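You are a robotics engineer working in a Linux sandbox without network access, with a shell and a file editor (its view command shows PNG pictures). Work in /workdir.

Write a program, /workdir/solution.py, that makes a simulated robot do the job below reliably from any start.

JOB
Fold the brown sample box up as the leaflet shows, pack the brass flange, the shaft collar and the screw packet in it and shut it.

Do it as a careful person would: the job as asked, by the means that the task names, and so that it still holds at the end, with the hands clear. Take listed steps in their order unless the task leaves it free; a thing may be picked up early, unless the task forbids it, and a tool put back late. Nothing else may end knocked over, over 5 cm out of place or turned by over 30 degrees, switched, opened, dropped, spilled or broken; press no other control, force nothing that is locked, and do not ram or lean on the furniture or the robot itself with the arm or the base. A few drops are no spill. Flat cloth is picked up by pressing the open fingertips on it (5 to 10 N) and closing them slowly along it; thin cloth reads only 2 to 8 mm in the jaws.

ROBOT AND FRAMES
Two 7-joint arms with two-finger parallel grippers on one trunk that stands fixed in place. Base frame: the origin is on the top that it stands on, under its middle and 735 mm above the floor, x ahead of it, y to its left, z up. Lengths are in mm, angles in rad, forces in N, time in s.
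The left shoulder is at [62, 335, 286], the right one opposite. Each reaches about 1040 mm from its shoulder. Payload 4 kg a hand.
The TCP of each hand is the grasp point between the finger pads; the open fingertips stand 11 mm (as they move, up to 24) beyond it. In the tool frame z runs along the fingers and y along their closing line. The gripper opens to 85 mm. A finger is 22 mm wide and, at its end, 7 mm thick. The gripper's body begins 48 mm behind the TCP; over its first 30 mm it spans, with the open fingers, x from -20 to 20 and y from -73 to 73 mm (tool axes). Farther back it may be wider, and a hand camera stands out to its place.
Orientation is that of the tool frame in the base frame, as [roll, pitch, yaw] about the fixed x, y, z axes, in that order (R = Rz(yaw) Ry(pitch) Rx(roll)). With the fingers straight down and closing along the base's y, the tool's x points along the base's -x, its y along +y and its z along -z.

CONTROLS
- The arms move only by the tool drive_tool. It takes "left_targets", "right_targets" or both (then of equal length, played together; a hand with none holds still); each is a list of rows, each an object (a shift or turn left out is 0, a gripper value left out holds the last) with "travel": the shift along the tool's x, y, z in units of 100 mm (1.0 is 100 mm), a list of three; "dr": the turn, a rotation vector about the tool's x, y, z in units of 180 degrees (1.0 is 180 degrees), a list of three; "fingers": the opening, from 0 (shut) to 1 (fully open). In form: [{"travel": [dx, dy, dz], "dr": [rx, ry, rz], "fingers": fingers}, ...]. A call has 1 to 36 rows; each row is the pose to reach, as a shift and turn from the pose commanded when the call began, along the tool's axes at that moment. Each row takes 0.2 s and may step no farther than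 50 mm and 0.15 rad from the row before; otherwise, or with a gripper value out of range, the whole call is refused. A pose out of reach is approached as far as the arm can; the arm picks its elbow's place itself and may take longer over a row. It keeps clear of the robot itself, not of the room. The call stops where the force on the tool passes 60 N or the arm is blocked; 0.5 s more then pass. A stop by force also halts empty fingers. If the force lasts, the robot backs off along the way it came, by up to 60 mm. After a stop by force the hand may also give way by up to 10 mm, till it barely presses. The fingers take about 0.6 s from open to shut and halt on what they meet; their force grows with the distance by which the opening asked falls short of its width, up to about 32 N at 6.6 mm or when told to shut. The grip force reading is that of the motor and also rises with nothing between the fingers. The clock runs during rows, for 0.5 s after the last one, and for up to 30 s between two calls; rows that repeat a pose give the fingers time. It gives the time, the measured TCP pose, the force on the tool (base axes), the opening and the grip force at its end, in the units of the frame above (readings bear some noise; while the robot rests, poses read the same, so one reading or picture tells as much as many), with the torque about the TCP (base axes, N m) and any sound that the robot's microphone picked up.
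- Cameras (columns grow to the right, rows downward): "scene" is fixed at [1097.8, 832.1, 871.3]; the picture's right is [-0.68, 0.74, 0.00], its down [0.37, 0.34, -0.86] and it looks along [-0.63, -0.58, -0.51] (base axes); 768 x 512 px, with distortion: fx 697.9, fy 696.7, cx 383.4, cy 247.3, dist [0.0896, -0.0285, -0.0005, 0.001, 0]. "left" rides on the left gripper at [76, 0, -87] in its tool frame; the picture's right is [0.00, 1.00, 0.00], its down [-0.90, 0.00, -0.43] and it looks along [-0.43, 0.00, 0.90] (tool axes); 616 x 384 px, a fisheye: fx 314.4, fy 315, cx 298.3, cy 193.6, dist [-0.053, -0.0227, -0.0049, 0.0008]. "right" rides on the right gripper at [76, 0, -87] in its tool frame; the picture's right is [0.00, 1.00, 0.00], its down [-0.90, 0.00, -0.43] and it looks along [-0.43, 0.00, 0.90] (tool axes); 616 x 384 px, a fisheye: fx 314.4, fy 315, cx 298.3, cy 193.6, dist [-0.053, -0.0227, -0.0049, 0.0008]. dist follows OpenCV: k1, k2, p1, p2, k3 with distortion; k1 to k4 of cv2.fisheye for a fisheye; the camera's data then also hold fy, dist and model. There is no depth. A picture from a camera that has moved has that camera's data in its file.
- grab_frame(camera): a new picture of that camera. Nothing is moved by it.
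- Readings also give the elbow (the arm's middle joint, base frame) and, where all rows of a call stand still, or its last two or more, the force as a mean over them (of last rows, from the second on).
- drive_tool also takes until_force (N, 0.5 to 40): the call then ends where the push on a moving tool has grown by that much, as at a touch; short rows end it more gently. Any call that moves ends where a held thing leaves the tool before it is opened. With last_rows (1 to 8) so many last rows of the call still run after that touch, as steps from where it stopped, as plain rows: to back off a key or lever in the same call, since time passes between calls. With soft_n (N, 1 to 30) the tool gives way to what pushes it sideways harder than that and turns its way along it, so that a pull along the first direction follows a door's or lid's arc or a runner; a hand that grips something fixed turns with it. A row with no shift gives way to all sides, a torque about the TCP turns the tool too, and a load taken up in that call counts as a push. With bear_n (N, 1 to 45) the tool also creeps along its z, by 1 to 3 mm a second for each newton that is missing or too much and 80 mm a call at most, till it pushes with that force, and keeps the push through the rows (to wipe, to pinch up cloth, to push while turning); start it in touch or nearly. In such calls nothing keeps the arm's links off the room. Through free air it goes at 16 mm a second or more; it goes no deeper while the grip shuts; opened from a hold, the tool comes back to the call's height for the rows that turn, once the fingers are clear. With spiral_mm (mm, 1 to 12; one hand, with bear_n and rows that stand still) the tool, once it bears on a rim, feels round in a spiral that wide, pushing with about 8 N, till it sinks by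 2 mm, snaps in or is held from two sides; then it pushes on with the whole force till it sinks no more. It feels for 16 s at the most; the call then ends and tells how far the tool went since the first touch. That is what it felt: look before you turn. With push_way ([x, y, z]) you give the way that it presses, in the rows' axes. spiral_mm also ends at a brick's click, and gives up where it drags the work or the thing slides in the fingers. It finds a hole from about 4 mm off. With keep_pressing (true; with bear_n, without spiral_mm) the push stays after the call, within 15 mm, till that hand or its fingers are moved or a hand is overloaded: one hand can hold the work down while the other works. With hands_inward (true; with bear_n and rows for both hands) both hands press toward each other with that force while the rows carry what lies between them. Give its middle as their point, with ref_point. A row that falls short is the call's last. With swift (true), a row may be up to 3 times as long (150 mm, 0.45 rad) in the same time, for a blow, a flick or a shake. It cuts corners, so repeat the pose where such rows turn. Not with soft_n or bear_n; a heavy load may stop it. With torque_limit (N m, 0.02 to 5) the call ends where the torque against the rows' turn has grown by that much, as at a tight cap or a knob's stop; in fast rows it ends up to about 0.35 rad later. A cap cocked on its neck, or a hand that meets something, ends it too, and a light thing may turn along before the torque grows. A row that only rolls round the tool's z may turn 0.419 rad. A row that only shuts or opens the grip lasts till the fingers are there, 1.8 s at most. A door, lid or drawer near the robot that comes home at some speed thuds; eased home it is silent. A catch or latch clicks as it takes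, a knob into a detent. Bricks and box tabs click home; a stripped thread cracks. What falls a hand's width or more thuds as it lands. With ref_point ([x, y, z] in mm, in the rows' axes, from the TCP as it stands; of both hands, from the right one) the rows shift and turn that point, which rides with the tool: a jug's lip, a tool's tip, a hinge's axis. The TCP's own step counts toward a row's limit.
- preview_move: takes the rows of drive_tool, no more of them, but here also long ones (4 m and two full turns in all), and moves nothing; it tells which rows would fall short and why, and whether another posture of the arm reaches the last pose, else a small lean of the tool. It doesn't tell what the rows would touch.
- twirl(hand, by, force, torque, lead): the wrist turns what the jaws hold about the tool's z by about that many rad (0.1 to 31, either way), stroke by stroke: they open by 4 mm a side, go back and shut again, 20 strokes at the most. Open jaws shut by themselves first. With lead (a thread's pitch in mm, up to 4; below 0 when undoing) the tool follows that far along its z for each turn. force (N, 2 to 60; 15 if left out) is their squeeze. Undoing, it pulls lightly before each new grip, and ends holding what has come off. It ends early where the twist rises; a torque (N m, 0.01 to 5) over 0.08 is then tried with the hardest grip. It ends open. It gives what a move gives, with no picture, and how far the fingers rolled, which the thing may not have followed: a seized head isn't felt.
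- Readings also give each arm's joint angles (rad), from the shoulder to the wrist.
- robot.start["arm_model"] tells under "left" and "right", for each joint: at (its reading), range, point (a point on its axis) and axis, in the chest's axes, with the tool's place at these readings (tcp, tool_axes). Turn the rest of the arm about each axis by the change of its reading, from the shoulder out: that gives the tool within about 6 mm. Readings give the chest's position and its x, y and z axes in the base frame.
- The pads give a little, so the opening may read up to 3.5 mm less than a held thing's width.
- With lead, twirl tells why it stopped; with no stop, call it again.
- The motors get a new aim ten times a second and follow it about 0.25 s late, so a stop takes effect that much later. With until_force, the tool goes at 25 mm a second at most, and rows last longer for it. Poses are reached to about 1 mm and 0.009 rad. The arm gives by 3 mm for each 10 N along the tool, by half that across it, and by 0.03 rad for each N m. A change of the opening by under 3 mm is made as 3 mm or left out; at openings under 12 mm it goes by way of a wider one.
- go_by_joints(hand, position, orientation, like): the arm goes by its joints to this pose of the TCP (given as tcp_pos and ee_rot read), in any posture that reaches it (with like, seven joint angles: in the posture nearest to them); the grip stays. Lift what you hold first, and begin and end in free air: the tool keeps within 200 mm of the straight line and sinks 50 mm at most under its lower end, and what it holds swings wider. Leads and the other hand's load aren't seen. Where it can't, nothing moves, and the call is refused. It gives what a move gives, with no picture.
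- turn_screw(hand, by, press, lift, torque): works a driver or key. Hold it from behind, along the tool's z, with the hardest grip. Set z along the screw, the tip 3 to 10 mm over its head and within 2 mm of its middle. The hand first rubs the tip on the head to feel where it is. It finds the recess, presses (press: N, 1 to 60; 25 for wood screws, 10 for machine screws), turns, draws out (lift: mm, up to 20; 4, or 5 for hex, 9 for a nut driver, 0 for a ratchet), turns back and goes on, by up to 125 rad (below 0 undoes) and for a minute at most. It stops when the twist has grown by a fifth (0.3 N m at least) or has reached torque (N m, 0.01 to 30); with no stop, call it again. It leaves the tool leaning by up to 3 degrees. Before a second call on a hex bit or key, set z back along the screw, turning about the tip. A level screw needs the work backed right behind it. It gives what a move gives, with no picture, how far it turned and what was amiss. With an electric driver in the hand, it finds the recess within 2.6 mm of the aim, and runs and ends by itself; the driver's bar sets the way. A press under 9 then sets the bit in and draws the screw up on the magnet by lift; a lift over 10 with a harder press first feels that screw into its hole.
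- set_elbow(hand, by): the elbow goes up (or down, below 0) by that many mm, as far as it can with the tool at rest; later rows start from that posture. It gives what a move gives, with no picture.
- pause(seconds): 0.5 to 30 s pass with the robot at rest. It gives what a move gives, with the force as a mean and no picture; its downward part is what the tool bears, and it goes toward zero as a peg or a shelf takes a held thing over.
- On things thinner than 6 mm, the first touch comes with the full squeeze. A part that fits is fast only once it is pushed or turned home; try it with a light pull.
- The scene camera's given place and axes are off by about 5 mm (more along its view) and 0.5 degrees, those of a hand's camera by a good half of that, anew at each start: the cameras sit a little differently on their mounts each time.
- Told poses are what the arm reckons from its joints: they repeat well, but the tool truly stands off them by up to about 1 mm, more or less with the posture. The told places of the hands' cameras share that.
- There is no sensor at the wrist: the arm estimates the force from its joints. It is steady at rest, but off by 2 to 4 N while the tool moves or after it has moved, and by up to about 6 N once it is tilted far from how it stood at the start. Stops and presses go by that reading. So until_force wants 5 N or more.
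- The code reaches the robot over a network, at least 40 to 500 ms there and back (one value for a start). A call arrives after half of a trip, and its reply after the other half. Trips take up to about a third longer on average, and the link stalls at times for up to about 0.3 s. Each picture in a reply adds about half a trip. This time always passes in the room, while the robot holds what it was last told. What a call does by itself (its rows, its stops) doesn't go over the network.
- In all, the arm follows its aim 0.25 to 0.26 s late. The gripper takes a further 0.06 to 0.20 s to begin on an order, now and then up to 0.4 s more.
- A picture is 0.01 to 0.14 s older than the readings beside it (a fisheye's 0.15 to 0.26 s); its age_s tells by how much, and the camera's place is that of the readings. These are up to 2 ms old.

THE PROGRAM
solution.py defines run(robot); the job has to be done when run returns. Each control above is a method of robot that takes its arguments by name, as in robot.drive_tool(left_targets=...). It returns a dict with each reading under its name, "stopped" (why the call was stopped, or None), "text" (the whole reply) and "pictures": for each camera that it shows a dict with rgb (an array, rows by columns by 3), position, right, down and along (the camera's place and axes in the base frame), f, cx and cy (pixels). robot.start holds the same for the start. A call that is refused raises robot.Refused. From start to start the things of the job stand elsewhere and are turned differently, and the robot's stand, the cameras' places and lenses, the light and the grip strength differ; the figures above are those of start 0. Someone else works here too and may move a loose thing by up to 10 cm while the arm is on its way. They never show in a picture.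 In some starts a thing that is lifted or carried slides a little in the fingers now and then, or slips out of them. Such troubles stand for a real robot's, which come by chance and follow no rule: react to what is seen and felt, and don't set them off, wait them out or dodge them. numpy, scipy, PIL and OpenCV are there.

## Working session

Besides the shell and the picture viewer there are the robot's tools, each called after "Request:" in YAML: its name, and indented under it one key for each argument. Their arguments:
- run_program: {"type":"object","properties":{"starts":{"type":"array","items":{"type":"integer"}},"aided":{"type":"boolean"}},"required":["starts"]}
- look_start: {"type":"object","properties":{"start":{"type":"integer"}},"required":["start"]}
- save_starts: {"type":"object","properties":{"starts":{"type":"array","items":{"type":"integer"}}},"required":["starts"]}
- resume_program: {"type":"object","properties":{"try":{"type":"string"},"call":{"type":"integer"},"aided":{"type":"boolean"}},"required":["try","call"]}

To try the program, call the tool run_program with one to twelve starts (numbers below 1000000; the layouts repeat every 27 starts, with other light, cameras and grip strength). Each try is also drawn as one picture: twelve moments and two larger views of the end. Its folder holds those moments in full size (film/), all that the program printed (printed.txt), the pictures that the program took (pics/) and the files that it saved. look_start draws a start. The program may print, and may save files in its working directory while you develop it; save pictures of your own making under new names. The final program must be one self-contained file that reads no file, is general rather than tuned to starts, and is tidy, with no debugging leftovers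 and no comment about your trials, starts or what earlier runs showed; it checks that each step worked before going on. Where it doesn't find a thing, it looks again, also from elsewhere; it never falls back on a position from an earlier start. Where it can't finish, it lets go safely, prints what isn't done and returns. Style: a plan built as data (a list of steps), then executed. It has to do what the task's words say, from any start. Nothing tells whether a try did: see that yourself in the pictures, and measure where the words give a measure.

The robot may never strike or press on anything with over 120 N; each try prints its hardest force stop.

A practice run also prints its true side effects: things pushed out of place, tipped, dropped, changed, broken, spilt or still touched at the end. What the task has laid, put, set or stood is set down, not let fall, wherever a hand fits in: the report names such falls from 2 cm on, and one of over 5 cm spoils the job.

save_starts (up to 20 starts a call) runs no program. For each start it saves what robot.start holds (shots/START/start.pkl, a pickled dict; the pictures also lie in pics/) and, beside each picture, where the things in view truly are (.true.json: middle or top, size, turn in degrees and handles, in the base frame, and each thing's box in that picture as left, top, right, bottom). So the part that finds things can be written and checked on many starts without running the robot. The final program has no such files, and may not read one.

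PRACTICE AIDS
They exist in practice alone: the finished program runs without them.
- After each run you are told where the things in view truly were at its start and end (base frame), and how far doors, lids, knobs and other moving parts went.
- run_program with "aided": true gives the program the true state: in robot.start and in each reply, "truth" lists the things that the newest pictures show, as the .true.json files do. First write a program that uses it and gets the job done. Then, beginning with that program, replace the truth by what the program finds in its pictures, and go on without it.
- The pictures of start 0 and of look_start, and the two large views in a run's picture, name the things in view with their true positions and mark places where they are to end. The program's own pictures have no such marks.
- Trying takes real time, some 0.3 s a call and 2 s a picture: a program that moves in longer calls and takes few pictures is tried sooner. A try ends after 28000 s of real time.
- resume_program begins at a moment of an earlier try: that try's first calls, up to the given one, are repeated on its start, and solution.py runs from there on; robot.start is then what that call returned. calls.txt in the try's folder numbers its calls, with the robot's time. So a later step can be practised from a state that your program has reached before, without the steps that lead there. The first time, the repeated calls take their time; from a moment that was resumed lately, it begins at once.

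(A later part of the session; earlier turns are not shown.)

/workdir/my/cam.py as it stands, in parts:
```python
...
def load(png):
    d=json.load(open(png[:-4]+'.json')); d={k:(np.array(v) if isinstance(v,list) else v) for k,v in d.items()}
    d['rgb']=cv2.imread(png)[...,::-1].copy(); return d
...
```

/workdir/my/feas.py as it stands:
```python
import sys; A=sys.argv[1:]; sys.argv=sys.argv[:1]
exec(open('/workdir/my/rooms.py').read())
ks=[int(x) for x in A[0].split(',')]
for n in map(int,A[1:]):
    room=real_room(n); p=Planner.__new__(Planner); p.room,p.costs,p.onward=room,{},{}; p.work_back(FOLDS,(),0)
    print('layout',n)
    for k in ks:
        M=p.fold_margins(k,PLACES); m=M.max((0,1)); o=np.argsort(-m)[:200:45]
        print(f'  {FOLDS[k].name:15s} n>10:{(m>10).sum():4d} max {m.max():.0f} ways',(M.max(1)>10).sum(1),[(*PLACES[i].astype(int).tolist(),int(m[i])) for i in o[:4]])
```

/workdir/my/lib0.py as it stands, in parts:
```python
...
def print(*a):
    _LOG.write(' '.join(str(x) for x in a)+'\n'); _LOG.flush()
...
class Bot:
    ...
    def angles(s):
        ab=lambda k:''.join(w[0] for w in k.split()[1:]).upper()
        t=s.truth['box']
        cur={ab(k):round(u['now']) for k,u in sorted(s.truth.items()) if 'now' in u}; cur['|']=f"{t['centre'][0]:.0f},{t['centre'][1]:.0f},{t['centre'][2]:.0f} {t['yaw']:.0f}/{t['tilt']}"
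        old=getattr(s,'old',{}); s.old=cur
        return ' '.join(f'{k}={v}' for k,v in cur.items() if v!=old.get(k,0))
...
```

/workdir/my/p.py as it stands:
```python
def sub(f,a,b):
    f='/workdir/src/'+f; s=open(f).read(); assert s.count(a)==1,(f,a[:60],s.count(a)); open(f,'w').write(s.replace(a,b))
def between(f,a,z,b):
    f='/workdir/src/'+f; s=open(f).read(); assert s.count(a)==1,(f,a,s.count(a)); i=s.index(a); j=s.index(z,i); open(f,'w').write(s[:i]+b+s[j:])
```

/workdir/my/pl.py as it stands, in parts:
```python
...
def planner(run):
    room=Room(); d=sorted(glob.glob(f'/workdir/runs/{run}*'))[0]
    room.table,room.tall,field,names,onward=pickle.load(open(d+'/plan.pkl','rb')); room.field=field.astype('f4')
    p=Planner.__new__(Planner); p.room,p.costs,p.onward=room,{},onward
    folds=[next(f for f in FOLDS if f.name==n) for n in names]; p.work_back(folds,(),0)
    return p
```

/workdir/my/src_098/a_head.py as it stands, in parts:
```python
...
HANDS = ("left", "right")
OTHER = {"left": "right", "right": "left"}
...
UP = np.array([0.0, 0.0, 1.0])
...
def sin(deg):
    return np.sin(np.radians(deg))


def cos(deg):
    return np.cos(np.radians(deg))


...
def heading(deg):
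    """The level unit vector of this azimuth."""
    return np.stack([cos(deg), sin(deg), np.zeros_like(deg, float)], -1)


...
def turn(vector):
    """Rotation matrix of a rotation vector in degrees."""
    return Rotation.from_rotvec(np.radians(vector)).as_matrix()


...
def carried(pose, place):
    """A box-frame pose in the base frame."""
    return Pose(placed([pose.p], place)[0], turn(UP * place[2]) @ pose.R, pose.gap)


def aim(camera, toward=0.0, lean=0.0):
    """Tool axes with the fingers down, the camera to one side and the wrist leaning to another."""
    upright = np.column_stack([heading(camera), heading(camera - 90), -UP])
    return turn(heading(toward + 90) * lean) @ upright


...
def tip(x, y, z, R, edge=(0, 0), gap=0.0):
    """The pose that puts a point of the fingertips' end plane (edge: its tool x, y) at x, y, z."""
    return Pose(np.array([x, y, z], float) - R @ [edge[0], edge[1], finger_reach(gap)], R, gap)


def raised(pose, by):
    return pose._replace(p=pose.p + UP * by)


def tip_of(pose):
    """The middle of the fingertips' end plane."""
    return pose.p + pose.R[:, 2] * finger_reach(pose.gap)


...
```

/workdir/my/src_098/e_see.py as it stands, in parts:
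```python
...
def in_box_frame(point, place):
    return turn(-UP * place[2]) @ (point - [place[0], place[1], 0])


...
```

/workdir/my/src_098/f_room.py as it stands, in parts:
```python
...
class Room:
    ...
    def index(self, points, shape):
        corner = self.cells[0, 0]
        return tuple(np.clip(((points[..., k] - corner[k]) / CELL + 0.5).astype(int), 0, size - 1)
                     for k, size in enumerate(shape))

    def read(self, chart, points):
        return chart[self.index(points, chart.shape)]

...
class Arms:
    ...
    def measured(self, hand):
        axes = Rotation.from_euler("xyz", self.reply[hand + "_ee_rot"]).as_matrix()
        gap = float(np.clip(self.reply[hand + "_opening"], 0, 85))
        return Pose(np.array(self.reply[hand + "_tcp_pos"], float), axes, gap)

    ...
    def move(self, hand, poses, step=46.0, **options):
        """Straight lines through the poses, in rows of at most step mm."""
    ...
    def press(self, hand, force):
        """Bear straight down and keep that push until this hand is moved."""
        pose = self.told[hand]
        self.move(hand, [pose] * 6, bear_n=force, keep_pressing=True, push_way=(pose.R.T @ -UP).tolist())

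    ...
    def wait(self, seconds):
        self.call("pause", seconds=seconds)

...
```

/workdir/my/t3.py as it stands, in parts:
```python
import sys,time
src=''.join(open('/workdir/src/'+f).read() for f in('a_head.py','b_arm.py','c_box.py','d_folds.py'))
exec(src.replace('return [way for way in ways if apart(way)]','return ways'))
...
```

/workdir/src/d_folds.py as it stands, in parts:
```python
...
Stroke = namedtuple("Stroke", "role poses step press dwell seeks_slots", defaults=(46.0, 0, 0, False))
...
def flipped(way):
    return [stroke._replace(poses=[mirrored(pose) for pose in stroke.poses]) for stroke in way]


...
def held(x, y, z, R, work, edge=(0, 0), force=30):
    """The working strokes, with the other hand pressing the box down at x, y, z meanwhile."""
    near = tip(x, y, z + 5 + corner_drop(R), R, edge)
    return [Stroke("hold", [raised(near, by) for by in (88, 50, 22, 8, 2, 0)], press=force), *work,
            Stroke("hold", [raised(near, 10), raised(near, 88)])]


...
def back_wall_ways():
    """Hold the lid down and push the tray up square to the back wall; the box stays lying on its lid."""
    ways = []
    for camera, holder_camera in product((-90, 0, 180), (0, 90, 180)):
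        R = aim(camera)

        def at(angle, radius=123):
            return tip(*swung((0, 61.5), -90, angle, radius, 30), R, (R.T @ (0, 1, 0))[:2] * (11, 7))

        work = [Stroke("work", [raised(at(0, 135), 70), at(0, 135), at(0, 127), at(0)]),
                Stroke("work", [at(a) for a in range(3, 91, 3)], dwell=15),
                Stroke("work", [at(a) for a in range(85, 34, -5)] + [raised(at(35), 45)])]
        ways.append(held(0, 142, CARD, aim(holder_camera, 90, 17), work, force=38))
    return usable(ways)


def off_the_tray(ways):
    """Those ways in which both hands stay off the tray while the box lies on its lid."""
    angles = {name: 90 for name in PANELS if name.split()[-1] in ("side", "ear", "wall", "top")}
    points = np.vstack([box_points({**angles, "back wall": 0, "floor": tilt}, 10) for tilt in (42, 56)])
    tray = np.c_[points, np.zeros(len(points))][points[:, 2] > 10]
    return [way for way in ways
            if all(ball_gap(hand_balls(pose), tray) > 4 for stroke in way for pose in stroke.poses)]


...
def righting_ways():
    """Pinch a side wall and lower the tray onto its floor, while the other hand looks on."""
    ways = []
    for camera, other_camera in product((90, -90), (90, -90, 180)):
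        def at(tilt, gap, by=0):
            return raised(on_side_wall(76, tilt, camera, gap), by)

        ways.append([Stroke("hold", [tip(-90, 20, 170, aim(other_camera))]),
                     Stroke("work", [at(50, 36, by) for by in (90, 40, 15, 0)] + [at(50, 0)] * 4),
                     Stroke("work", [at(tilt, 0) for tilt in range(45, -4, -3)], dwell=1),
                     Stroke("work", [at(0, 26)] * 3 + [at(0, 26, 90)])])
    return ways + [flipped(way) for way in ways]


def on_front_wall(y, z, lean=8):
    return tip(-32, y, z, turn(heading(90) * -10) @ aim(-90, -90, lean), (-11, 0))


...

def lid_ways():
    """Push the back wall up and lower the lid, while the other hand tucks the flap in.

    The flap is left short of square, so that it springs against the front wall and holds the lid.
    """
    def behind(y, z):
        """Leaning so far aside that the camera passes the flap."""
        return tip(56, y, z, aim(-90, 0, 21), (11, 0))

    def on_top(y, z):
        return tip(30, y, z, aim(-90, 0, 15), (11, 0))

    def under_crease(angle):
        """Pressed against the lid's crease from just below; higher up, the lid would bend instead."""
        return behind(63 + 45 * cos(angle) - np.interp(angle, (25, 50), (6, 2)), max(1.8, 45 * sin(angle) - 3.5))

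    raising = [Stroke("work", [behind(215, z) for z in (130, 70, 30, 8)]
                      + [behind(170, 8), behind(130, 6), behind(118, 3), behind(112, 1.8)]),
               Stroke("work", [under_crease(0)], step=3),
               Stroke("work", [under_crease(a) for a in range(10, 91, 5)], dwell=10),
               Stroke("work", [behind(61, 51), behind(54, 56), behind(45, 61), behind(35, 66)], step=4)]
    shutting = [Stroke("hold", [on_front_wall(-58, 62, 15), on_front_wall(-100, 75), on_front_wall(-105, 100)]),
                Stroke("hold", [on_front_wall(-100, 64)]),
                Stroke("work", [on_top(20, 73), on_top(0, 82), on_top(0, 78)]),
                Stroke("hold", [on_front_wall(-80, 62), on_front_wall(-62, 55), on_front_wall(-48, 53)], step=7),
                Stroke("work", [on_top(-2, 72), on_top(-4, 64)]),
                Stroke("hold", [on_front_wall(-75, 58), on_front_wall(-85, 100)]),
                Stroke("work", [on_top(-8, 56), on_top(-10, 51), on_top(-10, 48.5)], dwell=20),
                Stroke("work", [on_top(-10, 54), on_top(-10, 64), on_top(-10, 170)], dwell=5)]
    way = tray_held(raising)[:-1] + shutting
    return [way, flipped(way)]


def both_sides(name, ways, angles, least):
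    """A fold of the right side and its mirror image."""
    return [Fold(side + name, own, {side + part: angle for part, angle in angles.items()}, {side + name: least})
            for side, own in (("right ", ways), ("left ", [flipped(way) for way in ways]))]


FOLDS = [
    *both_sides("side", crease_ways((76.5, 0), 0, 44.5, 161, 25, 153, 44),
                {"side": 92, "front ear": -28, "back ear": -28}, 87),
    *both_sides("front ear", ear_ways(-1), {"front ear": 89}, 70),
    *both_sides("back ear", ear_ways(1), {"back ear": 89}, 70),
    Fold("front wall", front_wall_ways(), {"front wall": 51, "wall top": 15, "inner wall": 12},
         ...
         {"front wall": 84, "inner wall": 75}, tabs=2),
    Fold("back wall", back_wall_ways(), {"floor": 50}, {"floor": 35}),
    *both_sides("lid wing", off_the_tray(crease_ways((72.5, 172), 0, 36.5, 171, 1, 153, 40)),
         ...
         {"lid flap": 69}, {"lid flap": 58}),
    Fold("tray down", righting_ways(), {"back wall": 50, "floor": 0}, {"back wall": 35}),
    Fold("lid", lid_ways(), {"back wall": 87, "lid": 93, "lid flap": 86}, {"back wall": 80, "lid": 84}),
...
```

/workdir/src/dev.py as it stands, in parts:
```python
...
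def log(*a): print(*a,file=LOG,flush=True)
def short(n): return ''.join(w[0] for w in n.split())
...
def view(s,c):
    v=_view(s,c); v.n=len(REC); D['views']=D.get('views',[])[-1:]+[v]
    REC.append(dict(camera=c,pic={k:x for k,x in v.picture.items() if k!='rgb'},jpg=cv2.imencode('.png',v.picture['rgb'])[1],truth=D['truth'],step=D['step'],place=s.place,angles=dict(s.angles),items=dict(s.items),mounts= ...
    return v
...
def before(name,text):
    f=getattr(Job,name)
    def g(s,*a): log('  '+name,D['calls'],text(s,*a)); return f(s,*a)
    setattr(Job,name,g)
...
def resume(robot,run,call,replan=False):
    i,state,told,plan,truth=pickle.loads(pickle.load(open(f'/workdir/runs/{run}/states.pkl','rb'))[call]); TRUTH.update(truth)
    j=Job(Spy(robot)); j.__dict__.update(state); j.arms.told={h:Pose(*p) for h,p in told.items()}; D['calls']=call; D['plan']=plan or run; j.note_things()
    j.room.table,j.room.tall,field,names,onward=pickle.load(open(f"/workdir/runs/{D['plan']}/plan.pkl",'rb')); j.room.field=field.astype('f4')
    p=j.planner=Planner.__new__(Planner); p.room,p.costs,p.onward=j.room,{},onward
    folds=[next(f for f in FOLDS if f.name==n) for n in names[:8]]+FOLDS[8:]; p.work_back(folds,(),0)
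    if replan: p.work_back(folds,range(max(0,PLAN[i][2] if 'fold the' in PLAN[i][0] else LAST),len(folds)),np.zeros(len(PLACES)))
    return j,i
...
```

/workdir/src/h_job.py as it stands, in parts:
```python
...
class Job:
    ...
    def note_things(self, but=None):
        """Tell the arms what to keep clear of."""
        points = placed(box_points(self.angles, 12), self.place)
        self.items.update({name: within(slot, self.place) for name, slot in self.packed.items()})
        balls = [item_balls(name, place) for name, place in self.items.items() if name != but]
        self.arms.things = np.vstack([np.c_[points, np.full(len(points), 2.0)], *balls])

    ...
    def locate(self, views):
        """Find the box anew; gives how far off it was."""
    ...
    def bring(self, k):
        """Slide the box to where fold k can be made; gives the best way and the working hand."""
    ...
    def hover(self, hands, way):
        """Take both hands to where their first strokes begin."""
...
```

```bash
cd /workdir; grep -v "mine sync" runs/105_start162/log.txt | cut -c1-210 | sed "s/'//g" | head -90
```

```text
fold the back wall [call 287 t=0 real=12]
  slide 287 right 76 n=5 -> [180.   0. -30.]
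  loc 289 v0 [220.4  18.5  10.7] err [ 0.4 -0.5 -0.3] moved 1.3  166/6/0.34
  grip 292 right 2.8 28.8 [294.4  32.5  26.1] [-0.3, 1.0, 3.0]
  loc 304 v2 [179.2  -0.2 -29.9] err [-0.8 -0.2  0.1] moved 0.9  333/2/0.23
  way 304 3 right margin 21
  loc 308 v4 [179.6   0.4 -29.7] err [-0.4  0.4  0.3] moved 0.9  382/6/0.18
  loc 318 v7 [179.6  -0.  -29.8] err [ -6.4 -11.    0.2] moved 0.4  234/66/0.20 324/3/0.19
  true {wt: 92, fw: 89, iw: 86, ls: 91, rs: 91, rbe: 86, rfe: 89, lbe: 87, bw: 37} 
  mine {ls: 92, lfe: 89, lbe: 89, rs: 90, rfe: 90, rbe: 88, fw: 90, wt: 91, iw: 88, f: 37} fmax 38
fold the right lid wing [call 318 t=760 real=89]
  slide 318 right 76 n=5 -> [140. -80. -30.]
  loc 321 v8 [179.7  -0.1 -29.8] err [ -6.3 -11.1   0.2] moved 0.2  141/0/0.39
  grip 325 right 3.2 28.8 [269.4   4.   61.3] [0.7, -0.6, 1.1]
  loc 334 v10 [138.9 -78.3 -30.9] err [ -8.1 -11.3   0.1] moved 3.0  257/1/0.26
  way 334 3 left margin 15
  loc 341 v12 [139.8 -78.5 -30.8] err [ -7.2 -11.5   0.2] moved 0.9  197/6/0.31
  elbows [23. 50.]
  loc 355 v15 [139.7 -78.  -30.7] err [ -6.3 -11.    0.3] moved 0.5  183/5/0.33 183/3/0.33
  true {wt: 92, fw: 89, iw: 86, ls: 91, rs: 91, rbe: 86, rfe: 89, lbe: 87, bw: 37, rlw: 90} 
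  mine {ls: 92, lfe: 89, lbe: 89, rs: 91, rfe: 90, rbe: 88, fw: 90, wt: 91, iw: 88, f: 38, rlw: 89} fmax 38
fold the left lid wing [call 355 t=829 real=143]
  way 355 2 right margin 26
  loc 363 v17 [138.9 -77.6 -31.1] err [ -7.1 -10.6  -0.1] moved 1.4  172/0/0.46
  loc 377 v20 [139.9 -78.7 -30.8] err [ -7.1 -11.7   0.2] moved 1.7  157/0/0.50 157/0/0.50
  true {wt: 92, fw: 89, iw: 86, ls: 91, rs: 91, rbe: 86, rfe: 89, lbe: 87, bw: 37, rlw: 90, llw: 90} 
  mine {ls: 92, lfe: 89, lbe: 89, rs: 91, rfe: 90, rbe: 88, fw: 90, wt: 91, iw: 88, f: 38, rlw: 91, llw: 90} fmax 37
fold the lid flap [call 377 t=865 real=178]
  way 377 0 left margin 26
  loc 381 v22 [140.  -78.9 -30.7] err [ -7.  -11.9   0.3] moved 0.4  174/0/0.26
  loc 394 v25 [139.9 -78.5 -30.7] err [ -6.1 -11.5   0.3] moved 0.4  168/1/0.28 168/1/0.28
  true {wt: 92, fw: 89, iw: 86, ls: 91, rs: 91, rbe: 86, rfe: 89, lbe: 87, bw: 37, rlw: 90, llw: 90, lf: 70} 
  mine {ls: 91, lfe: 89, lbe: 89, rs: 91, rfe: 90, rbe: 88, fw: 90, wt: 91, iw: 88, f: 38, rlw: 92, llw: 91, lf: 71} fmax 39
fold the tray down [call 394 t=895 real=210]
  way 394 1 right margin 21
  loc 399 v27 [140.3 -77.9 -30.7] err [ -5.7 -10.9   0.3] moved 0.7  292/1/0.32
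  loc 407 v30 [134.3 -88.3 -30.7] err [-0.7 -0.3  0.3] moved 12.0  288/5/0.27 290/5/0.27
  true {wt: 92, fw: 89, iw: 86, ls: 91, rs: 91, rbe: 87, rfe: 89, lbe: 87, bw: 42, rlw: 90, llw: 90, lf: 70} 
  mine {ls: 92, lfe: 89, lbe: 89, rs: 92, rfe: 90, rbe: 88, fw: 90, wt: 91, iw: 88, f: 0, rlw: 92, llw: 91, lf: 71, bw: 42} fmax 33
pack the brass flange [call 407 t=919 real=231]
  transfer 407 flange right lean 30 w 28 [ 230.3 -319.3  330. ] -> [107.7 -52.8 -30.7]
  find 409 v31 flange [ 230.3 -321.3    0. ] err [ 2.3 -0.3] 
  grip 412 right 30.0 33.9 [ 224.9 -319.2   14.3] [-0.4, 0.6, -0.5]
  there 419 v33 [(170, 0), (28, 1)] [-0.7 -0.3  0.3] [array([ 213.5, -285.5,   28.3])]
  there 422 v35 [(141, 2), (74, 1)] [-0.7 -0.3  0.3] [array([102. , -49.4,  65.7])]
  find 428 v36 flange [104.  -51.4   0. ] err [-1.   0.6] 
  loc 430 v38 [134.5 -88.2 -30.8] err [-0.5 -0.2  0.2] moved 0.4  242/1/0.44
pack the shaft collar [call 430 t=947 real=256]
  transfer 430 collar left lean 0 w 40 [ 222. -220.  300.] -> [179.3 -95.1 149.2]
  find 433 v39 collar [ 222. -220.    0.] err [0. 2.] 
  grip 436 left 39.6 33.1 [ 222.5 -220.4    5.8] [-1.4, -0.1, 1.2]
  there 442 v41 [(68, 5), (149, 1)] [-0.5 -0.2  0.2] [array([ 211.7, -190.8,   17.6])]
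  there 445 v43 [(43, 5), (143, 1)] [-0.5 -0.2  0.2] [array([179.3, -95.1,  55.5])]
  find 451 v44 collar [181.3 -95.1   0. ] err [ 2.3 -1.1] 
  loc 453 v46 [133.9 -88.  -31. ] err [-1.1  0.  -0. ] moved 0.9  201/3/0.42
pack the screw packet [call 453 t=980 real=286]
  transfer 453 packet left lean 10 w 55 [251.1 498.2 120.1] -> [250. 500.  30.]
  find 457 v47 packet [250.6 499.5 119.7] err [ 0.6 -1.5] -0.25511741638183594
  grip 460 left 54.0 33.7 [253.  496.8   7. ] [0.1, 0.2, 1.6]
  find 467 v48 packet [251.  500.4  29.7] err [-1.  -0.6] -0.25511932373046875
  transfer 467 packet left lean 10 w 55 [251.  500.4  29.7] -> [ 121.5 -108.5   59. ]
  find 469 v49 packet [251.1 500.9  31. ] err [-0.9 -0.1] 0.9637565612792969
  grip 472 left 54.0 33.8 [248.8 498.7   7.9] [0.2, -0.9, 2.6]
  there 477 v51 [(0, 0), (169, 1)] [-1.1  0.  -0. ] [array([248. , 498.6,  18.4])]
  there 481 v53 [(69, 6), (151, 1)] [-1.1  0.  -0. ] [array([ 119.3, -112.2,   55.2])]
  find 487 v54 packet [ 122.3 -111.2   59. ] err [-1.7 -3.2] 0.036258697509765625
  loc 489 v56 [133.5 -88.4 -31. ] err [-1.5 -0.4  0. ] moved 0.6  269/3/0.32
shut the lid [call 489 t=1066 real=379]
```

```bash
cd /workdir; grep -h "true {" runs/098_start16*/log.txt | grep "'lf'" | grep -v "'l':" | grep -o "'.lw': [0-9]*\|'lf': [0-9]*" | tr '\n' ' '; echo; ls runs/105_start162/film; python - <<'EOF'
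import cv2,glob,numpy as np
F=sorted(glob.glob('/workdir/runs/105_start162/film/*.png')); print(cv2.imread(F[0]).shape)
import pickle
R=pickle.load(open('/workdir/runs/105_start162/rec.pkl','rb'))
ims=[cv2.imdecode(R[i]['jpg'],1)[...,::-1] for i in (6,7,24,25,29,30)]
cv2.imwrite('/workdir/my/v.png',cv2.resize(np.vstack([np.hstack(ims[:3]),np.hstack(ims[3:])]),None,fx=.7,fy=.7,interpolation=cv2.INTER_AREA))
EOF
```

```text
00_668s.png
01_705s.png
02_756s.png
03_756s.png
04_797s.png
05_840s.png
06_888s.png
07_936s.png
08_999s.png
09_999s.png
10_1057s.png
11_1067s.png
(400, 640, 3)
```

```bash
cd /workdir; grep -h "true {" runs/098_start16*/log.txt | tail -3 | cut -c1-250; python - <<'EOF'
import cv2,glob,numpy as np
F=sorted(glob.glob('/workdir/runs/105_start162/film/*.png'))
ims=[cv2.imread(F[i]) for i in (2,4,5,6,7,11)]
cv2.imwrite('/workdir/my/v.png',np.vstack([np.hstack(ims[:3]),np.hstack(ims[3:])])[:,:,:])
im=cv2.imread('/workdir/my/v.png'); cv2.imwrite('/workdir/my/v.png',cv2.resize(im,None,fx=.75,fy=.75,interpolation=cv2.INTER_AREA))
EOF
```

```text
  true {} 
  true {} 
  true {} 
```

View /workdir/my/v.png

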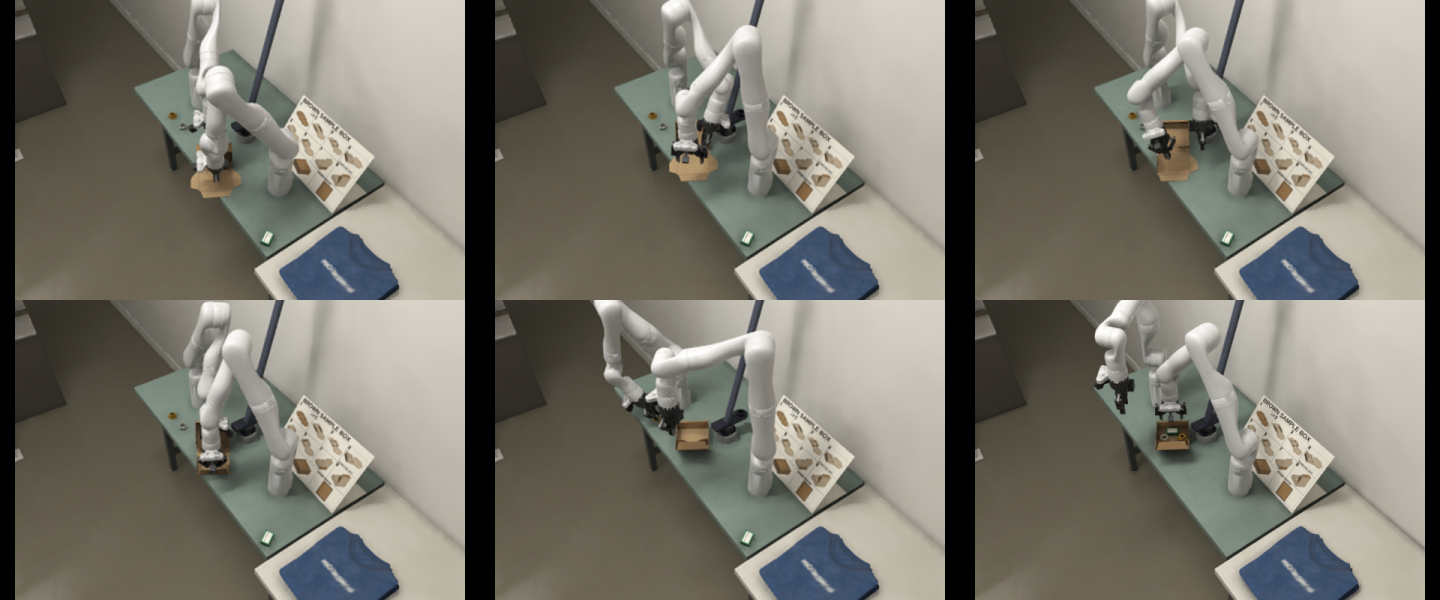

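```bash
cd /workdir; cat > src/x6.py <<'EOF'

KEYS=('bw','l','lf','llw','rlw','rbe','lbe')
def tr(): return ' '.join(f"{short(n)}={t['now']:.0f}" for n,t in TRUTH.items() if 'now' in t and short(n) in KEYS)+' box '+str(np.array(TRUTH['brown sample box']['centre']))
def steps(j,hands,way,every={},cam='work'):
    A=j.arms
    for n,st in enumerate(way):
        h=hands[st.role]; P=[carried(p,j.place) for p in st.poses]; e=every.get(n,99)
        for part in [P[i:i+e] for i in range(0,len(P),e)]:
            try: A.move(h,part,st.step)
            except Trouble as x: log('TROUBLE',str(x)[:60])
            F=turn(-UP*j.place[2])@A.reply[h+'_wrist_force']; t=in_box_frame(tip_of(A.measured(h)),j.place)
            if n in every: j.view(hands[cam]); log(f"#{D['calls']} s{n}{st.role[0]} v{len(REC)-1}",t.round().astype(int),'F',F.round().astype(int),tr())
        if st.press: A.press(h,st.press)
        if st.dwell: A.wait(st.dwell)
@saving
def run(robot):
    j,i=resume(robot,'105_start162',287); j.arms.told={h:j.arms.measured(h) for h in HANDS}; j.place=np.array([179.6,0.2,-29.8]); j.note_things(); D['calls']=304
    way=FOLDS[8].ways[3]; hands={'work':'right','hold':'left'}; j.hover(hands,way)
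    steps(j,hands,way,{1:9,2:4,3:6,4:9},'hold')
EOF
sh my/mk.sh "dev.py x6.py"; sed -n '303,305p' runs/105_start162/calls.txt | cut -c1-120
```

```text
303 720.1 s set_elbow
304 720.3 s grab_frame
305 724.9 s drive_tool
```

Request:
resume_program:
  try: "105_start162"
  call: 304
  aided: true

```text
start 162: the program ran to its end; ended at 771 s after 29 calls; force stops 0; side effects: none; picture: runs/106_start162/film.png
truly, at the start (base frame, mm): brown sample box middle [169.0, -12.0, 2.0], turned 122.0 degrees; brass flange middle [93.0, -225.0, 9.0], turned 13.0 degrees; brown sample box inside top [168.0, -13.0, 3.0], turned 122.0 degrees; shaft collar middle [222.0, -222.0, 9.0], turned 97.0 degrees; screw packet middle [59.0, 241.0, 9.0], turned -3.0 degrees; brown sample box inner wall middle [284.0, 59.0, 2.0], turned to -0.0 degrees (shut 90.0, open 0.0); brown sample box left front ear middle [295.0, -51.0, 2.0], turned to -0.0 degrees (shut 90.0, open 0.0); brown sample box wall top middle [263.0, 46.0, 2.0], turned to -0.0 degrees (shut 90.0, open 0.0); brown sample box left side middle [222.0, -97.0, 2.0], turned to -0.0 degrees (shut 90.0, open 0.0); brown sample box front wall middle [241.0, 32.0, 2.0], turned to -0.0 degrees (shut 90.0, open 0.0); brown sample box left back ear middle [150.0, -141.0, 2.0], turned to 0.0 degrees (shut 90.0, open 0.0)
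truly, at the end (base frame, mm): brown sample box middle [186.0, 11.0, 38.0], turned -30.0 degrees; brass flange middle [228.0, -321.0, 9.0], turned -32.0 degrees; brown sample box inside top [187.0, 13.0, 39.0], turned -30.0 degrees; shaft collar middle [222.0, -222.0, 9.0], turned 97.0 degrees; screw packet middle [250.0, 501.0, 9.0], turned -150.0 degrees; brown sample box wall top middle [176.0, -6.0, 110.0], turned to 92.9 degrees (shut 90.0, open 0.0); brown sample box front wall middle [168.0, -20.0, 94.0], turned to 89.4 degrees (shut 90.0, open 0.0); brown sample box inner wall middle [171.0, -15.0, 89.0], turned to 86.2 degrees (shut 90.0, open 0.0); brown sample box right front ear middle [211.0, -42.0, 91.0], turned to 89.6 degrees (shut 90.0, open 0.0); brown sample box lid middle [261.0, 142.0, 2.0], turned to -0.0 degrees (shut 90.0, open 0.0); brown sample box back wall middle [222.0, 73.0, 2.0], turned to 36.9 degrees (shut 90.0, open 0.0); brown sample box right back ear middle [260.0, 38.0, 20.0], turned to 86.9 degrees (shut 90.0, open 0.0); brown sample box left back ear middle [172.0, 88.0, 20.0], turned to 87.6 degrees (shut 90.0, open 0.0); brown sample box right lid wing middle [339.0, 100.0, 2.0], turned to 0.3 degrees (shut 90.0, open 0.0); brown sample box left lid wing middle [186.0, 188.0, 2.0], turned to 0.3 degrees (shut 90.0, open 0.0); brown sample box lid flap middle [298.0, 206.0, 2.0], turned to 0.1 degrees (shut 90.0, open 0.0)
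truly, parts that move: brown sample box inner wall turns from 90 (shut) to 0 (open) degrees: -0 at the start, -0 to 86.2 on the way, 86.2 at the end; brown sample box left front ear turns from 90 (shut) to 0 (open) degrees: -0 at the start, -0 to -0 on the way, -0 at the end; brown sample box wall top turns from 90 (shut) to 0 (open) degrees: -0 at the start, -0 to 93.4 on the way, 92.9 at the end; brown sample box left side turns from 90 (shut) to 0 (open) degrees: -0 at the start, -0 to 91.6 on the way, 91.6 at the end; brown sample box front wall turns from 90 (shut) to 0 (open) degrees: -0 at the start, -0 to 90.6 on the way, 89.4 at the end; brown sample box left back ear turns from 90 (shut) to 0 (open) degrees: 0 at the start, 0 to 89.6 on the way, 87.6 at the end; brown sample box right side turns from 90 (shut) to 0 (open) degrees: 91.1 at the start, 91.1 to 91.1 on the way, 91.1 at the end; brown sample box right back ear turns from 90 (shut) to 0 (open) degrees: 87.3 at the start, 86.8 to 89.6 on the way, 86.9 at the end
```

```bash
cd /workdir; grep -v "mine sync" runs/106_start162/log.txt | cut -c1-210 | head -40
```

```text
#310 s1w v0 [  0 -75  31] F [ -3 -10   4] l=0 bw=-0 lf=0 rlw=0 llw=0 rbe=87 lbe=87 box [180.   0.   2.]
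#312 s2w v1 [  0 -64  57] F [-3 -5  1] l=1 bw=11 lf=0 rlw=0 llw=0 rbe=87 lbe=87 box [181.   1.  15.]
#314 s2w v2 [  0 -49  79] F [ 1 -5  0] l=4 bw=19 lf=0 rlw=0 llw=0 rbe=87 lbe=87 box [183.   4.  28.]
#316 s2w v3 [  0 -29  99] F [ 0 -5  2] l=3 bw=32 lf=0 rlw=0 llw=0 rbe=87 lbe=87 box [186.  10.  40.]
#318 s2w v4 [  0  -6 113] F [ 0 -4  3] l=2 bw=46 lf=0 rlw=0 llw=0 rbe=88 lbe=88 box [190.  18.  49.]
#320 s2w v5 [  0  20 123] F [ 1 -3  2] l=1 bw=59 lf=0 rlw=0 llw=0 rbe=88 lbe=88 box [196.  27.  56.]
#322 s2w v6 [  0  46 128] F [ 2 -1  2] l=0 bw=72 lf=0 rlw=0 llw=0 rbe=89 lbe=89 box [201.  37.  60.]
#324 s2w v7 [  0  73 127] F [ 0 -1  2] l=0 bw=85 lf=0 rlw=0 llw=0 rbe=89 lbe=89 box [208.  49.  63.]
#326 s2w v8 [  0  85 126] F [ 2 -1  5] l=0 bw=90 lf=0 rlw=0 llw=0 rbe=90 lbe=90 box [211.  54.  63.]
#329 s3w v9 [  0  18 122] F [1 1 2] l=0 bw=60 lf=0 rlw=0 llw=0 rbe=88 lbe=88 box [195.  27.  55.]
#331 s3w v10 [ -1 -30 141] F [ 0  2 -1] l=0 bw=37 lf=0 rlw=0 llw=0 rbe=87 lbe=88 box [186.  11.  39.]
#333 s4h v11 [  0 140  86] F [ 0 -2  0] l=-0 bw=37 lf=0 rlw=0 llw=0 rbe=87 lbe=88 box [186.  11.  38.]
```

```bash
cd /workdir; cat > /tmp/e.py <<'EOF'
import sys; sys.path.insert(0,'/workdir/my')
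from p import *
between('d_folds.py','def on_front_wall','def both_sides','''def lid_ways():
    """Push the lid up and over from behind and lower it, while the other hand tucks the flap in.

    The flap is left short of square, so that it springs against the front wall and holds the lid.
    """
    def in_front(y, z, lean=8):
        return tip(-32, y, z, turn(heading(90) * -10) @ aim(-90, -90, lean), (-11, 0))

    ways = []
    for camera in (-90, 90):
        def at(y, z):
            return tip(30, y, z, aim(camera, 0, 15), (-11 * sin(camera), 0))

        raising = [Stroke("work", [at(205, z) for z in (170, 120, 88)] + [at(y, 88) for y in range(190, 70, -15)]),
                   Stroke("work", [at(62, 88), at(50, 86), at(40, 82), at(30, 77)], step=6)]
        shutting = [Stroke("hold", [in_front(-58, 62, 15), in_front(-100, 75), in_front(-105, 100)]),
                    Stroke("hold", [in_front(-100, 64)]),
                    Stroke("work", [at(20, 73), at(0, 82), at(0, 78)]),
                    Stroke("hold", [in_front(-80, 62), in_front(-62, 55), in_front(-48, 53)], step=7),
                    Stroke("work", [at(-2, 72), at(-4, 64)]),
                    Stroke("hold", [in_front(-75, 58), in_front(-85, 100)]),
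                    Stroke("work", [at(-8, 56), at(-10, 51), at(-10, 48.5)], dwell=20),
                    Stroke("work", [at(-10, 54), at(-10, 64), at(-10, 170)], dwell=5)]
        ways.append(held(-32, -56, 48, in_front(0, 0, 15).R, raising, (-11, 0))[:-1] + shutting)
    return ways + [flipped(way) for way in ways]


''')
sub('d_folds.py','[at(50, 36, by) for by in (90, 40, 15, 0)] + [at(50, 0)] * 4','[at(40, 36, by) for by in (95, 40, 15, 0)] + [at(40, 0)] * 4')
sub('d_folds.py','range(45, -4, -3)], dwell=1','range(37, -3, -3)], dwell=1')
sub('d_folds.py','{"floor": 50}, {"floor": 35}','{"floor": 40}, {"floor": 32}')
sub('d_folds.py','{"back wall": 50, "floor": 0}, {"back wall": 35}','{"back wall": 40, "floor": 0}, {"back wall": 25}')
sub('d_folds.py','for tilt in (42, 56)','for tilt in (35, 45)')
sub('d_folds.py','for a in range(3, 91, 3)], dwell=15)','for a in range(3, 94, 3)], dwell=30)')
sub('d_folds.py','range(85, 34, -5)] + [raised(at(35), 45)]','range(85, 29, -5)] + [raised(at(30), 60)]')
EOF
python /tmp/e.py; python - <<'EOF'
s=open('/workdir/src/x6.py').read(); i=s.index('@saving')
open('/workdir/src/dev.py','a').write(s[:i])
open('/workdir/src/x6.py','w').write('''
@saving
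def run(robot):
    j,i=resume(robot,'105_start162',489,True)
    way,w=j.bring(13); hands={'work':w,'hold':OTHER[w]}; j.hover(hands,way); j.locate([j.view(h) for h in HANDS]); j.hover(hands,way)
    steps(j,hands,way,{1:3,2:2,3:9,5:9,6:9,7:9,8:9,9:9,10:9},'hold')
''')
EOF
sh my/mk.sh "dev.py x6.py"; python my/feas.py 9,11,12,13 0
```

```text
layout 0
  right lid wing  n>10: 622 max 52 ways [217 249 203 299 295 128 100 110] [(200, -20, 0, 52), (200, -40, 20, 40), (200, -20, 170, 35), (220, 100, -170, 32)]
  lid flap        n>10:1115 max 59 ways [447 443 307 535 518 280] [(140, -80, -140, 59), (180, -80, -40, 47), (200, -100, -160, 42), (140, 40, -50, 39)]
  tray down       n>10: 859 max 54 ways [251 362 390 338 211 384 251 362 390 338 211 384] [(180, 80, -160, 53), (180, 60, -130, 37), (200, 120, -150, 35), (200, 0, 10, 32)]
  lid             n>10: 256 max 34 ways [ 63 116  83  84] [(140, -140, -110, 34), (200, -140, 110, 21), (180, -160, -120, 17), (220, 80, 150, 14)]
```

Request:
resume_program:
  try: "105_start162"
  call: 489
  aided: true

```text
start 162: the program ran to its end; ended at 1204 s after 58 calls; force stops 0; side effects: none; picture: runs/107_start162/film.png
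truly, at the start (base frame, mm): brown sample box middle [169.0, -12.0, 2.0], turned 122.0 degrees; brass flange middle [93.0, -225.0, 9.0], turned 13.0 degrees; brown sample box inside top [168.0, -13.0, 3.0], turned 122.0 degrees; shaft collar middle [222.0, -222.0, 9.0], turned 97.0 degrees; screw packet middle [59.0, 241.0, 9.0], turned -3.0 degrees; brown sample box inner wall middle [284.0, 59.0, 2.0], turned to -0.0 degrees (shut 90.0, open 0.0); brown sample box left front ear middle [295.0, -51.0, 2.0], turned to -0.0 degrees (shut 90.0, open 0.0); brown sample box wall top middle [263.0, 46.0, 2.0], turned to -0.0 degrees (shut 90.0, open 0.0); brown sample box left side middle [222.0, -97.0, 2.0], turned to -0.0 degrees (shut 90.0, open 0.0); brown sample box front wall middle [241.0, 32.0, 2.0], turned to -0.0 degrees (shut 90.0, open 0.0); brown sample box left back ear middle [150.0, -141.0, 2.0], turned to 0.0 degrees (shut 90.0, open 0.0)
truly, at the end (base frame, mm): brown sample box middle [80.0, -117.0, 2.0], turned -50.0 degrees; brass flange middle [65.0, -72.0, 12.0], turned -51.0 degrees; brown sample box inside top [81.0, -116.0, 3.0], turned -50.0 degrees; shaft collar middle [122.0, -136.0, 12.0], turned -72.0 degrees; screw packet middle [64.0, -133.0, 12.0], turned 131.0 degrees; brown sample box lid flap middle [163.0, -47.0, 154.0], turned to 71.9 degrees (shut 90.0, open 0.0); brown sample box wall top middle [35.0, -154.0, 46.0], turned to 92.4 degrees (shut 90.0, open 0.0); brown sample box inner wall middle [38.0, -152.0, 24.0], turned to 86.6 degrees (shut 90.0, open 0.0); brown sample box front wall middle [33.0, -157.0, 24.0], turned to 89.4 degrees (shut 90.0, open 0.0); brown sample box right lid wing middle [197.0, -112.0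, 97.0], turned to 90.5 degrees (shut 90.0, open 0.0); brown sample box lid middle [162.0, -48.0, 90.0], turned to 23.8 degrees (shut 90.0, open 0.0); brown sample box left side middle [31.0, -59.0, 24.0], turned to 91.5 degrees (shut 90.0, open 0.0); brown sample box right side middle [129.0, -175.0, 24.0], turned to 90.4 degrees (shut 90.0, open 0.0); brown sample box left lid wing middle [104.0, -2.0, 97.0], turned to 89.9 degrees (shut 90.0, open 0.0); brown sample box left back ear middle [93.0, -40.0, 23.0], turned to 88.0 degrees (shut 90.0, open 0.0); brown sample box right back ear middle [158.0, -117.0, 24.0], turned to 87.5 degrees (shut 90.0, open 0.0)
truly, parts that move: brown sample box inner wall turns from 90 (shut) to 0 (open) degrees: -0 at the start, -0 to 86.6 on the way, 86.6 at the end; brown sample box left front ear turns from 90 (shut) to 0 (open) degrees: -0 at the start, -0 to -0 on the way, -0 at the end; brown sample box wall top turns from 90 (shut) to 0 (open) degrees: -0 at the start, -0 to 93.4 on the way, 92.4 at the end; brown sample box left side turns from 90 (shut) to 0 (open) degrees: -0 at the start, -0 to 91.6 on the way, 91.5 at the end; brown sample box front wall turns from 90 (shut) to 0 (open) degrees: -0 at the start, -0 to 90.6 on the way, 89.4 at the end; brown sample box left back ear turns from 90 (shut) to 0 (open) degrees: 0 at the start, 0 to 93.6 on the way, 88 at the end; brown sample box right side turns from 90 (shut) to 0 (open) degrees: 91.1 at the start, 90.4 to 91.1 on the way, 90.4 at the end; brown sample box right back ear turns from 90 (shut) to 0 (open) degrees: 87.3 at the start, 86.9 to 93.7 on the way, 87.5 at the end
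```

```bash
cd /workdir; grep -v "mine sync" runs/107_start162/log.txt | cut -c1-210 | head -40
```

```text
  slide 489 left 76 n=2 -> [140. -60. -30.]
  loc 492 v0 [134.7 -87.6 -30.6] err [-0.3  0.4  0.4] moved 1.7  155/0/0.35
  grip 496 left 3.2 28.4 [ 200.  -126.2   26.7] [-0.2, 0.0, -0.1]
  loc 507 v2 [138.3 -61.1 -29.4] err [-0.7 -0.1 -0.4] moved 2.6  333/1/0.27
  way 507 1 right margin 16
  loc 516 v4 [138.6 -60.  -29.6] err [-0.4  1.  -0.6] moved 1.3  159/2/0.37
#520 s1w v5 [ 29 216  87] F [1 0 0] rbe=87 lbe=88 bw=43 rlw=91 l=-0 llw=90 lf=70 box [139. -61.   2.]
#522 s1w v6 [ 30 174  91] F [-2  5  2] rbe=87 lbe=88 bw=50 rlw=91 l=1 llw=90 lf=70 box [139. -61.   1.]
#524 s1w v7 [ 31 123  86] F [0 1 0] rbe=88 lbe=89 bw=70 rlw=90 l=4 llw=90 lf=71 box [139. -61.   2.]
#526 s1w v8 [30 96 88] F [1 1 1] rbe=89 lbe=89 bw=80 rlw=90 l=6 llw=90 lf=71 box [139. -61.   2.]
#528 s2w v9 [30 62 86] F [2 6 1] rbe=90 lbe=90 bw=91 rlw=90 l=14 llw=90 lf=70 box [139. -61.   2.]
#530 s2w v10 [30 41 77] F [1 5 1] rbe=90 lbe=90 bw=91 rlw=90 l=47 llw=90 lf=70 box [139. -61.   3.]
#532 s3h v11 [ -32 -114   84] F [-1  1  1] rbe=90 lbe=90 bw=91 rlw=90 l=47 llw=90 lf=70 box [139. -62.   2.]
#535 s5w v12 [30 10 78] F [0 1 2] rbe=90 lbe=90 bw=90 rlw=90 l=42 llw=90 lf=70 box [121. -86.   2.]
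#537 s6h v13 [-32 -59  51] F [-1 -2  1] rbe=90 lbe=90 bw=90 rlw=90 l=32 llw=90 lf=114 box [119. -87.   2.]
#539 s7w v14 [31  8 66] F [1 4 4] rbe=90 lbe=90 bw=90 rlw=90 l=27 llw=90 lf=130 box [108. -99.   2.]
#541 s8h v15 [-32 -96  99] F [0 1 1] rbe=90 lbe=90 bw=90 rlw=90 l=33 llw=90 lf=72 box [108. -99.   2.]
#543 s9w v16 [32  8 58] F [ 2 11 23] rbe=93 lbe=92 bw=91 rlw=90 l=38 llw=90 lf=71 box [108. -99.   1.]
#546 s10w v17 [ 30   0 170] F [ 0  0 -2] rbe=88 lbe=88 bw=91 rlw=90 l=24 llw=90 lf=72 box [  80. -117.    2.]
```

```bash
cd /workdir; cat > /tmp/e.py <<'EOF'
import sys; sys.path.insert(0,'/workdir/my')
from p import *
between('d_folds.py','        raising = [','        ways.append(held(-32','''        def on_lid(angle):
            """With the back wall upright and the lid's crease at this angle."""
            return at(62 - 70 * sin(angle) + 2 * cos(angle), 46.5 + 70 * cos(angle) + 2 * sin(angle))

        raising = [Stroke("work", [at(205, z) for z in (170, 120, 88)]),
                   Stroke("work", [at(160, 92), at(120, 104), at(85, 114), on_lid(0)], step=15),
                   Stroke("work", [on_lid(angle) for angle in range(5, 56, 5)], dwell=20)]
        shutting = [Stroke("hold", [in_front(-58, 62, 15), in_front(-100, 75), in_front(-105, 100)]),
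                    Stroke("hold", [in_front(-100, 64)]),
                    Stroke("work", [at(2, 82), at(0, 78)]),
                    Stroke("hold", [in_front(-80, 62), in_front(-62, 55), in_front(-48, 53)], step=7),
                    Stroke("work", [at(-2, 72), at(-4, 64)]),
                    Stroke("hold", [in_front(-75, 58), in_front(-85, 100)]),
                    Stroke("work", [at(-8, 56), at(-10, 51), at(-10, 48.5)], dwell=20),
                    Stroke("work", [at(-10, 54), at(-10, 64), at(-10, 170)], dwell=5)]
''')
sub('dev.py',"if 'now' in t and short(n) in KEYS)","if 'now' in t and short(n) in KEYS and t in D['truth'])")
sub('dev.py',"'llw','rlw','rbe','lbe')","'llw','rlw')")
EOF
python /tmp/e.py; cat > src/x6.py <<'EOF'

@saving
def run(robot):
    j,i=resume(robot,'105_start162',489); j.arms.told={h:j.arms.measured(h) for h in HANDS}; j.place=np.array([138.6,-60.5,-29.6]); j.note_things(); D['calls']=516
    way=FOLDS[13].ways[1]; hands={'work':'right','hold':'left'}; j.hover(hands,way)
    steps(j,hands,way,{2:2,3:6,4:9,6:9,7:9,8:9,9:9,10:9,11:9},'hold')
    j.bending=j.planner.before[13],FOLDS[13].angles; j.locate([j.view(h) for h in HANDS]); log({short(n):int(a) for n,a in j.angles.items()},tr())
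EOF
sh my/mk.sh "dev.py x6.py"
```

```text
(no output)
```

Request:
resume_program:
  try: "107_start162"
  call: 516
  aided: true

```text
start 162: the program ran to its end; ended at 1226 s after 31 calls; force stops 0; side effects: none; picture: runs/108_start162/film.png
truly, at the start (base frame, mm): brown sample box middle [169.0, -12.0, 2.0], turned 122.0 degrees; brass flange middle [93.0, -225.0, 9.0], turned 13.0 degrees; brown sample box inside top [168.0, -13.0, 3.0], turned 122.0 degrees; shaft collar middle [222.0, -222.0, 9.0], turned 97.0 degrees; screw packet middle [59.0, 241.0, 9.0], turned -3.0 degrees; brown sample box inner wall middle [284.0, 59.0, 2.0], turned to -0.0 degrees (shut 90.0, open 0.0); brown sample box left front ear middle [295.0, -51.0, 2.0], turned to -0.0 degrees (shut 90.0, open 0.0); brown sample box wall top middle [263.0, 46.0, 2.0], turned to -0.0 degrees (shut 90.0, open 0.0); brown sample box left side middle [222.0, -97.0, 2.0], turned to -0.0 degrees (shut 90.0, open 0.0); brown sample box front wall middle [241.0, 32.0, 2.0], turned to -0.0 degrees (shut 90.0, open 0.0); brown sample box left back ear middle [150.0, -141.0, 2.0], turned to 0.0 degrees (shut 90.0, open 0.0)
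truly, at the end (base frame, mm): brown sample box inside top [140.0, -60.0, 3.0], turned -30.0 degrees; brown sample box wall top middle [109.0, -112.0, 46.0], turned to 92.4 degrees (shut 90.0, open 0.0); brown sample box lid flap middle [114.0, -105.0, 35.0], turned to 89.1 degrees (shut 90.0, open 0.0); brown sample box front wall middle [108.0, -115.0, 24.0], turned to 89.4 degrees (shut 90.0, open 0.0); brown sample box inner wall middle [111.0, -108.0, 24.0], turned to 86.7 degrees (shut 90.0, open 0.0); brown sample box lid middle [143.0, -55.0, 50.0], turned to 89.8 degrees (shut 90.0, open 0.0); brown sample box left lid wing middle [79.0, -22.0, 33.0], turned to 89.9 degrees (shut 90.0, open 0.0); brown sample box left side middle [74.0, -23.0, 24.0], turned to 91.5 degrees (shut 90.0, open 0.0); brown sample box right lid wing middle [203.0, -94.0, 33.0], turned to 90.5 degrees (shut 90.0, open 0.0); brown sample box right side middle [205.0, -100.0, 24.0], turned to 90.4 degrees (shut 90.0, open 0.0); brown sample box back wall middle [171.0, -7.0, 24.0], turned to 86.9 degrees (shut 90.0, open 0.0)
truly, parts that move: brown sample box inner wall turns from 90 (shut) to 0 (open) degrees: -0 at the start, -0 to 86.7 on the way, 86.7 at the end; brown sample box left front ear turns from 90 (shut) to 0 (open) degrees: -0 at the start, -0 to -0 on the way, -0 at the end; brown sample box wall top turns from 90 (shut) to 0 (open) degrees: -0 at the start, -0 to 92.7 on the way, 92.4 at the end; brown sample box left side turns from 90 (shut) to 0 (open) degrees: -0 at the start, -0 to 91.5 on the way, 91.5 at the end; brown sample box front wall turns from 90 (shut) to 0 (open) degrees: -0 at the start, -0 to 89.4 on the way, 89.4 at the end; brown sample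 box left back ear turns from 90 (shut) to 0 (open) degrees: 0 at the start, 0 to 90 on the way, 89.4 at the end; brown sample box right side turns from 90 (shut) to 0 (open) degrees: 91 at the start, 90.4 to 91 on the way, 90.4 at the end; brown sample box right back ear turns from 90 (shut) to 0 (open) degrees: 87.2 at the start, 87.2 to 90.1 on the way, 89.4 at the end
```

```bash
cd /workdir; grep -v "mine sync" runs/108_start162/log.txt | cut -c1-210 | head -40
```

```text
#521 s2w v0 [ 30 131 104] F [ 0  4 -2] bw=68 rlw=91 l=4 llw=90 lf=70 box [139. -61.   2.]
#523 s2w v1 [ 30  74 116] F [1 2 0] bw=86 rlw=90 l=5 llw=90 lf=70 box [139. -61.   3.]
#525 s3w v2 [ 30  39 109] F [0 5 0] bw=91 rlw=90 l=27 llw=90 lf=70 box [139. -61.   3.]
#527 s3w v3 [30 16 88] F [0 4 2] bw=91 rlw=90 l=54 llw=90 lf=70 box [139. -61.   2.]
#530 s4h v4 [ -32 -113   85] F [-1  1  2] rlw=90 l=54 llw=90 lf=70 box [139. -62.   2.]
#533 s6w v5 [30 11 78] F [1 1 1] rlw=90 l=64 llw=90 lf=70 box [139. -62.   2.]
#535 s7h v6 [-31 -59  51] F [-2 -1  1] rlw=90 l=63 llw=90 lf=105 box [139. -62.   2.]
#537 s8w v7 [30  7 65] F [1 3 3] rlw=90 l=75 llw=90 lf=107 box [139. -61.   2.]
#539 s9h v8 [-32 -96  99] F [-1  1  2] rlw=90 l=76 llw=90 lf=98 box [139. -61.   2.]
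#541 s10w v9 [30  0 49] F [1 1 2] rlw=90 l=90 llw=90 lf=91 box [139. -61.   2.]
#544 s11w v10 [ 29   1 169] F [ 1  0 -1] rlw=90 l=90 llw=90 lf=89 box [139. -61.   2.]
  loc 547 v12 [138.2 -60.7 -30.3] err [-0.8  0.3 -0.3] moved 1.9  234/0/0.36 209/0/0.41
{'ls': 92, 'lfe': 89, 'lbe': 88, 'rs': 90, 'rfe': 90, 'rbe': 88, 'fw': 89, 'wt': 91, 'iw': 88, 'f': 0, 'rlw': 91, 'llw': 91, 'lf': 86, 'bw': 87, 'l': 93} bw=87 rlw=90 l=90 llw=90 lf=89 box [139. -61.   2.]
```

```bash
cd /workdir; cat > /tmp/e.py <<'EOF'
import sys; sys.path.insert(0,'/workdir/my')
from p import *
sub('d_folds.py','''[at(-8, 56), at(-10, 51), at(-10, 48.5)], dwell=20),
                    Stroke("work", [at(-10, 54), at(-10, 64), at(-10, 170)], dwell=5)]''','''[at(-6, 56), at(-5, 50), at(-4, 45.5)], dwell=30),
                    Stroke("work", [at(-4, 50), at(-4, 64), at(-4, 170)], dwell=5)]''')
EOF
python /tmp/e.py; cat > src/x6.py <<'EOF'

@saving
def run(robot):
    j,i=resume(robot,'105_start162',489); j.arms.told={h:j.arms.measured(h)._replace(gap=0.) for h in HANDS}; j.place=np.array([138.6,-60.5,-29.6]); j.note_things(); D['calls']=539
    way=FOLDS[13].ways[1]; hands={'work':'right','hold':'left'}
    steps(j,hands,way[10:],{0:1,1:1},'work')
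    for n in range(2):
        j.view('right'); log(tr(),TRUTH['lid flap']['centre'],TRUTH['lid']['now'],TRUTH['back wall']['now']); j.arms.wait(30)
EOF
sh my/mk.sh "dev.py x6.py"
```

```text
(no output)
```

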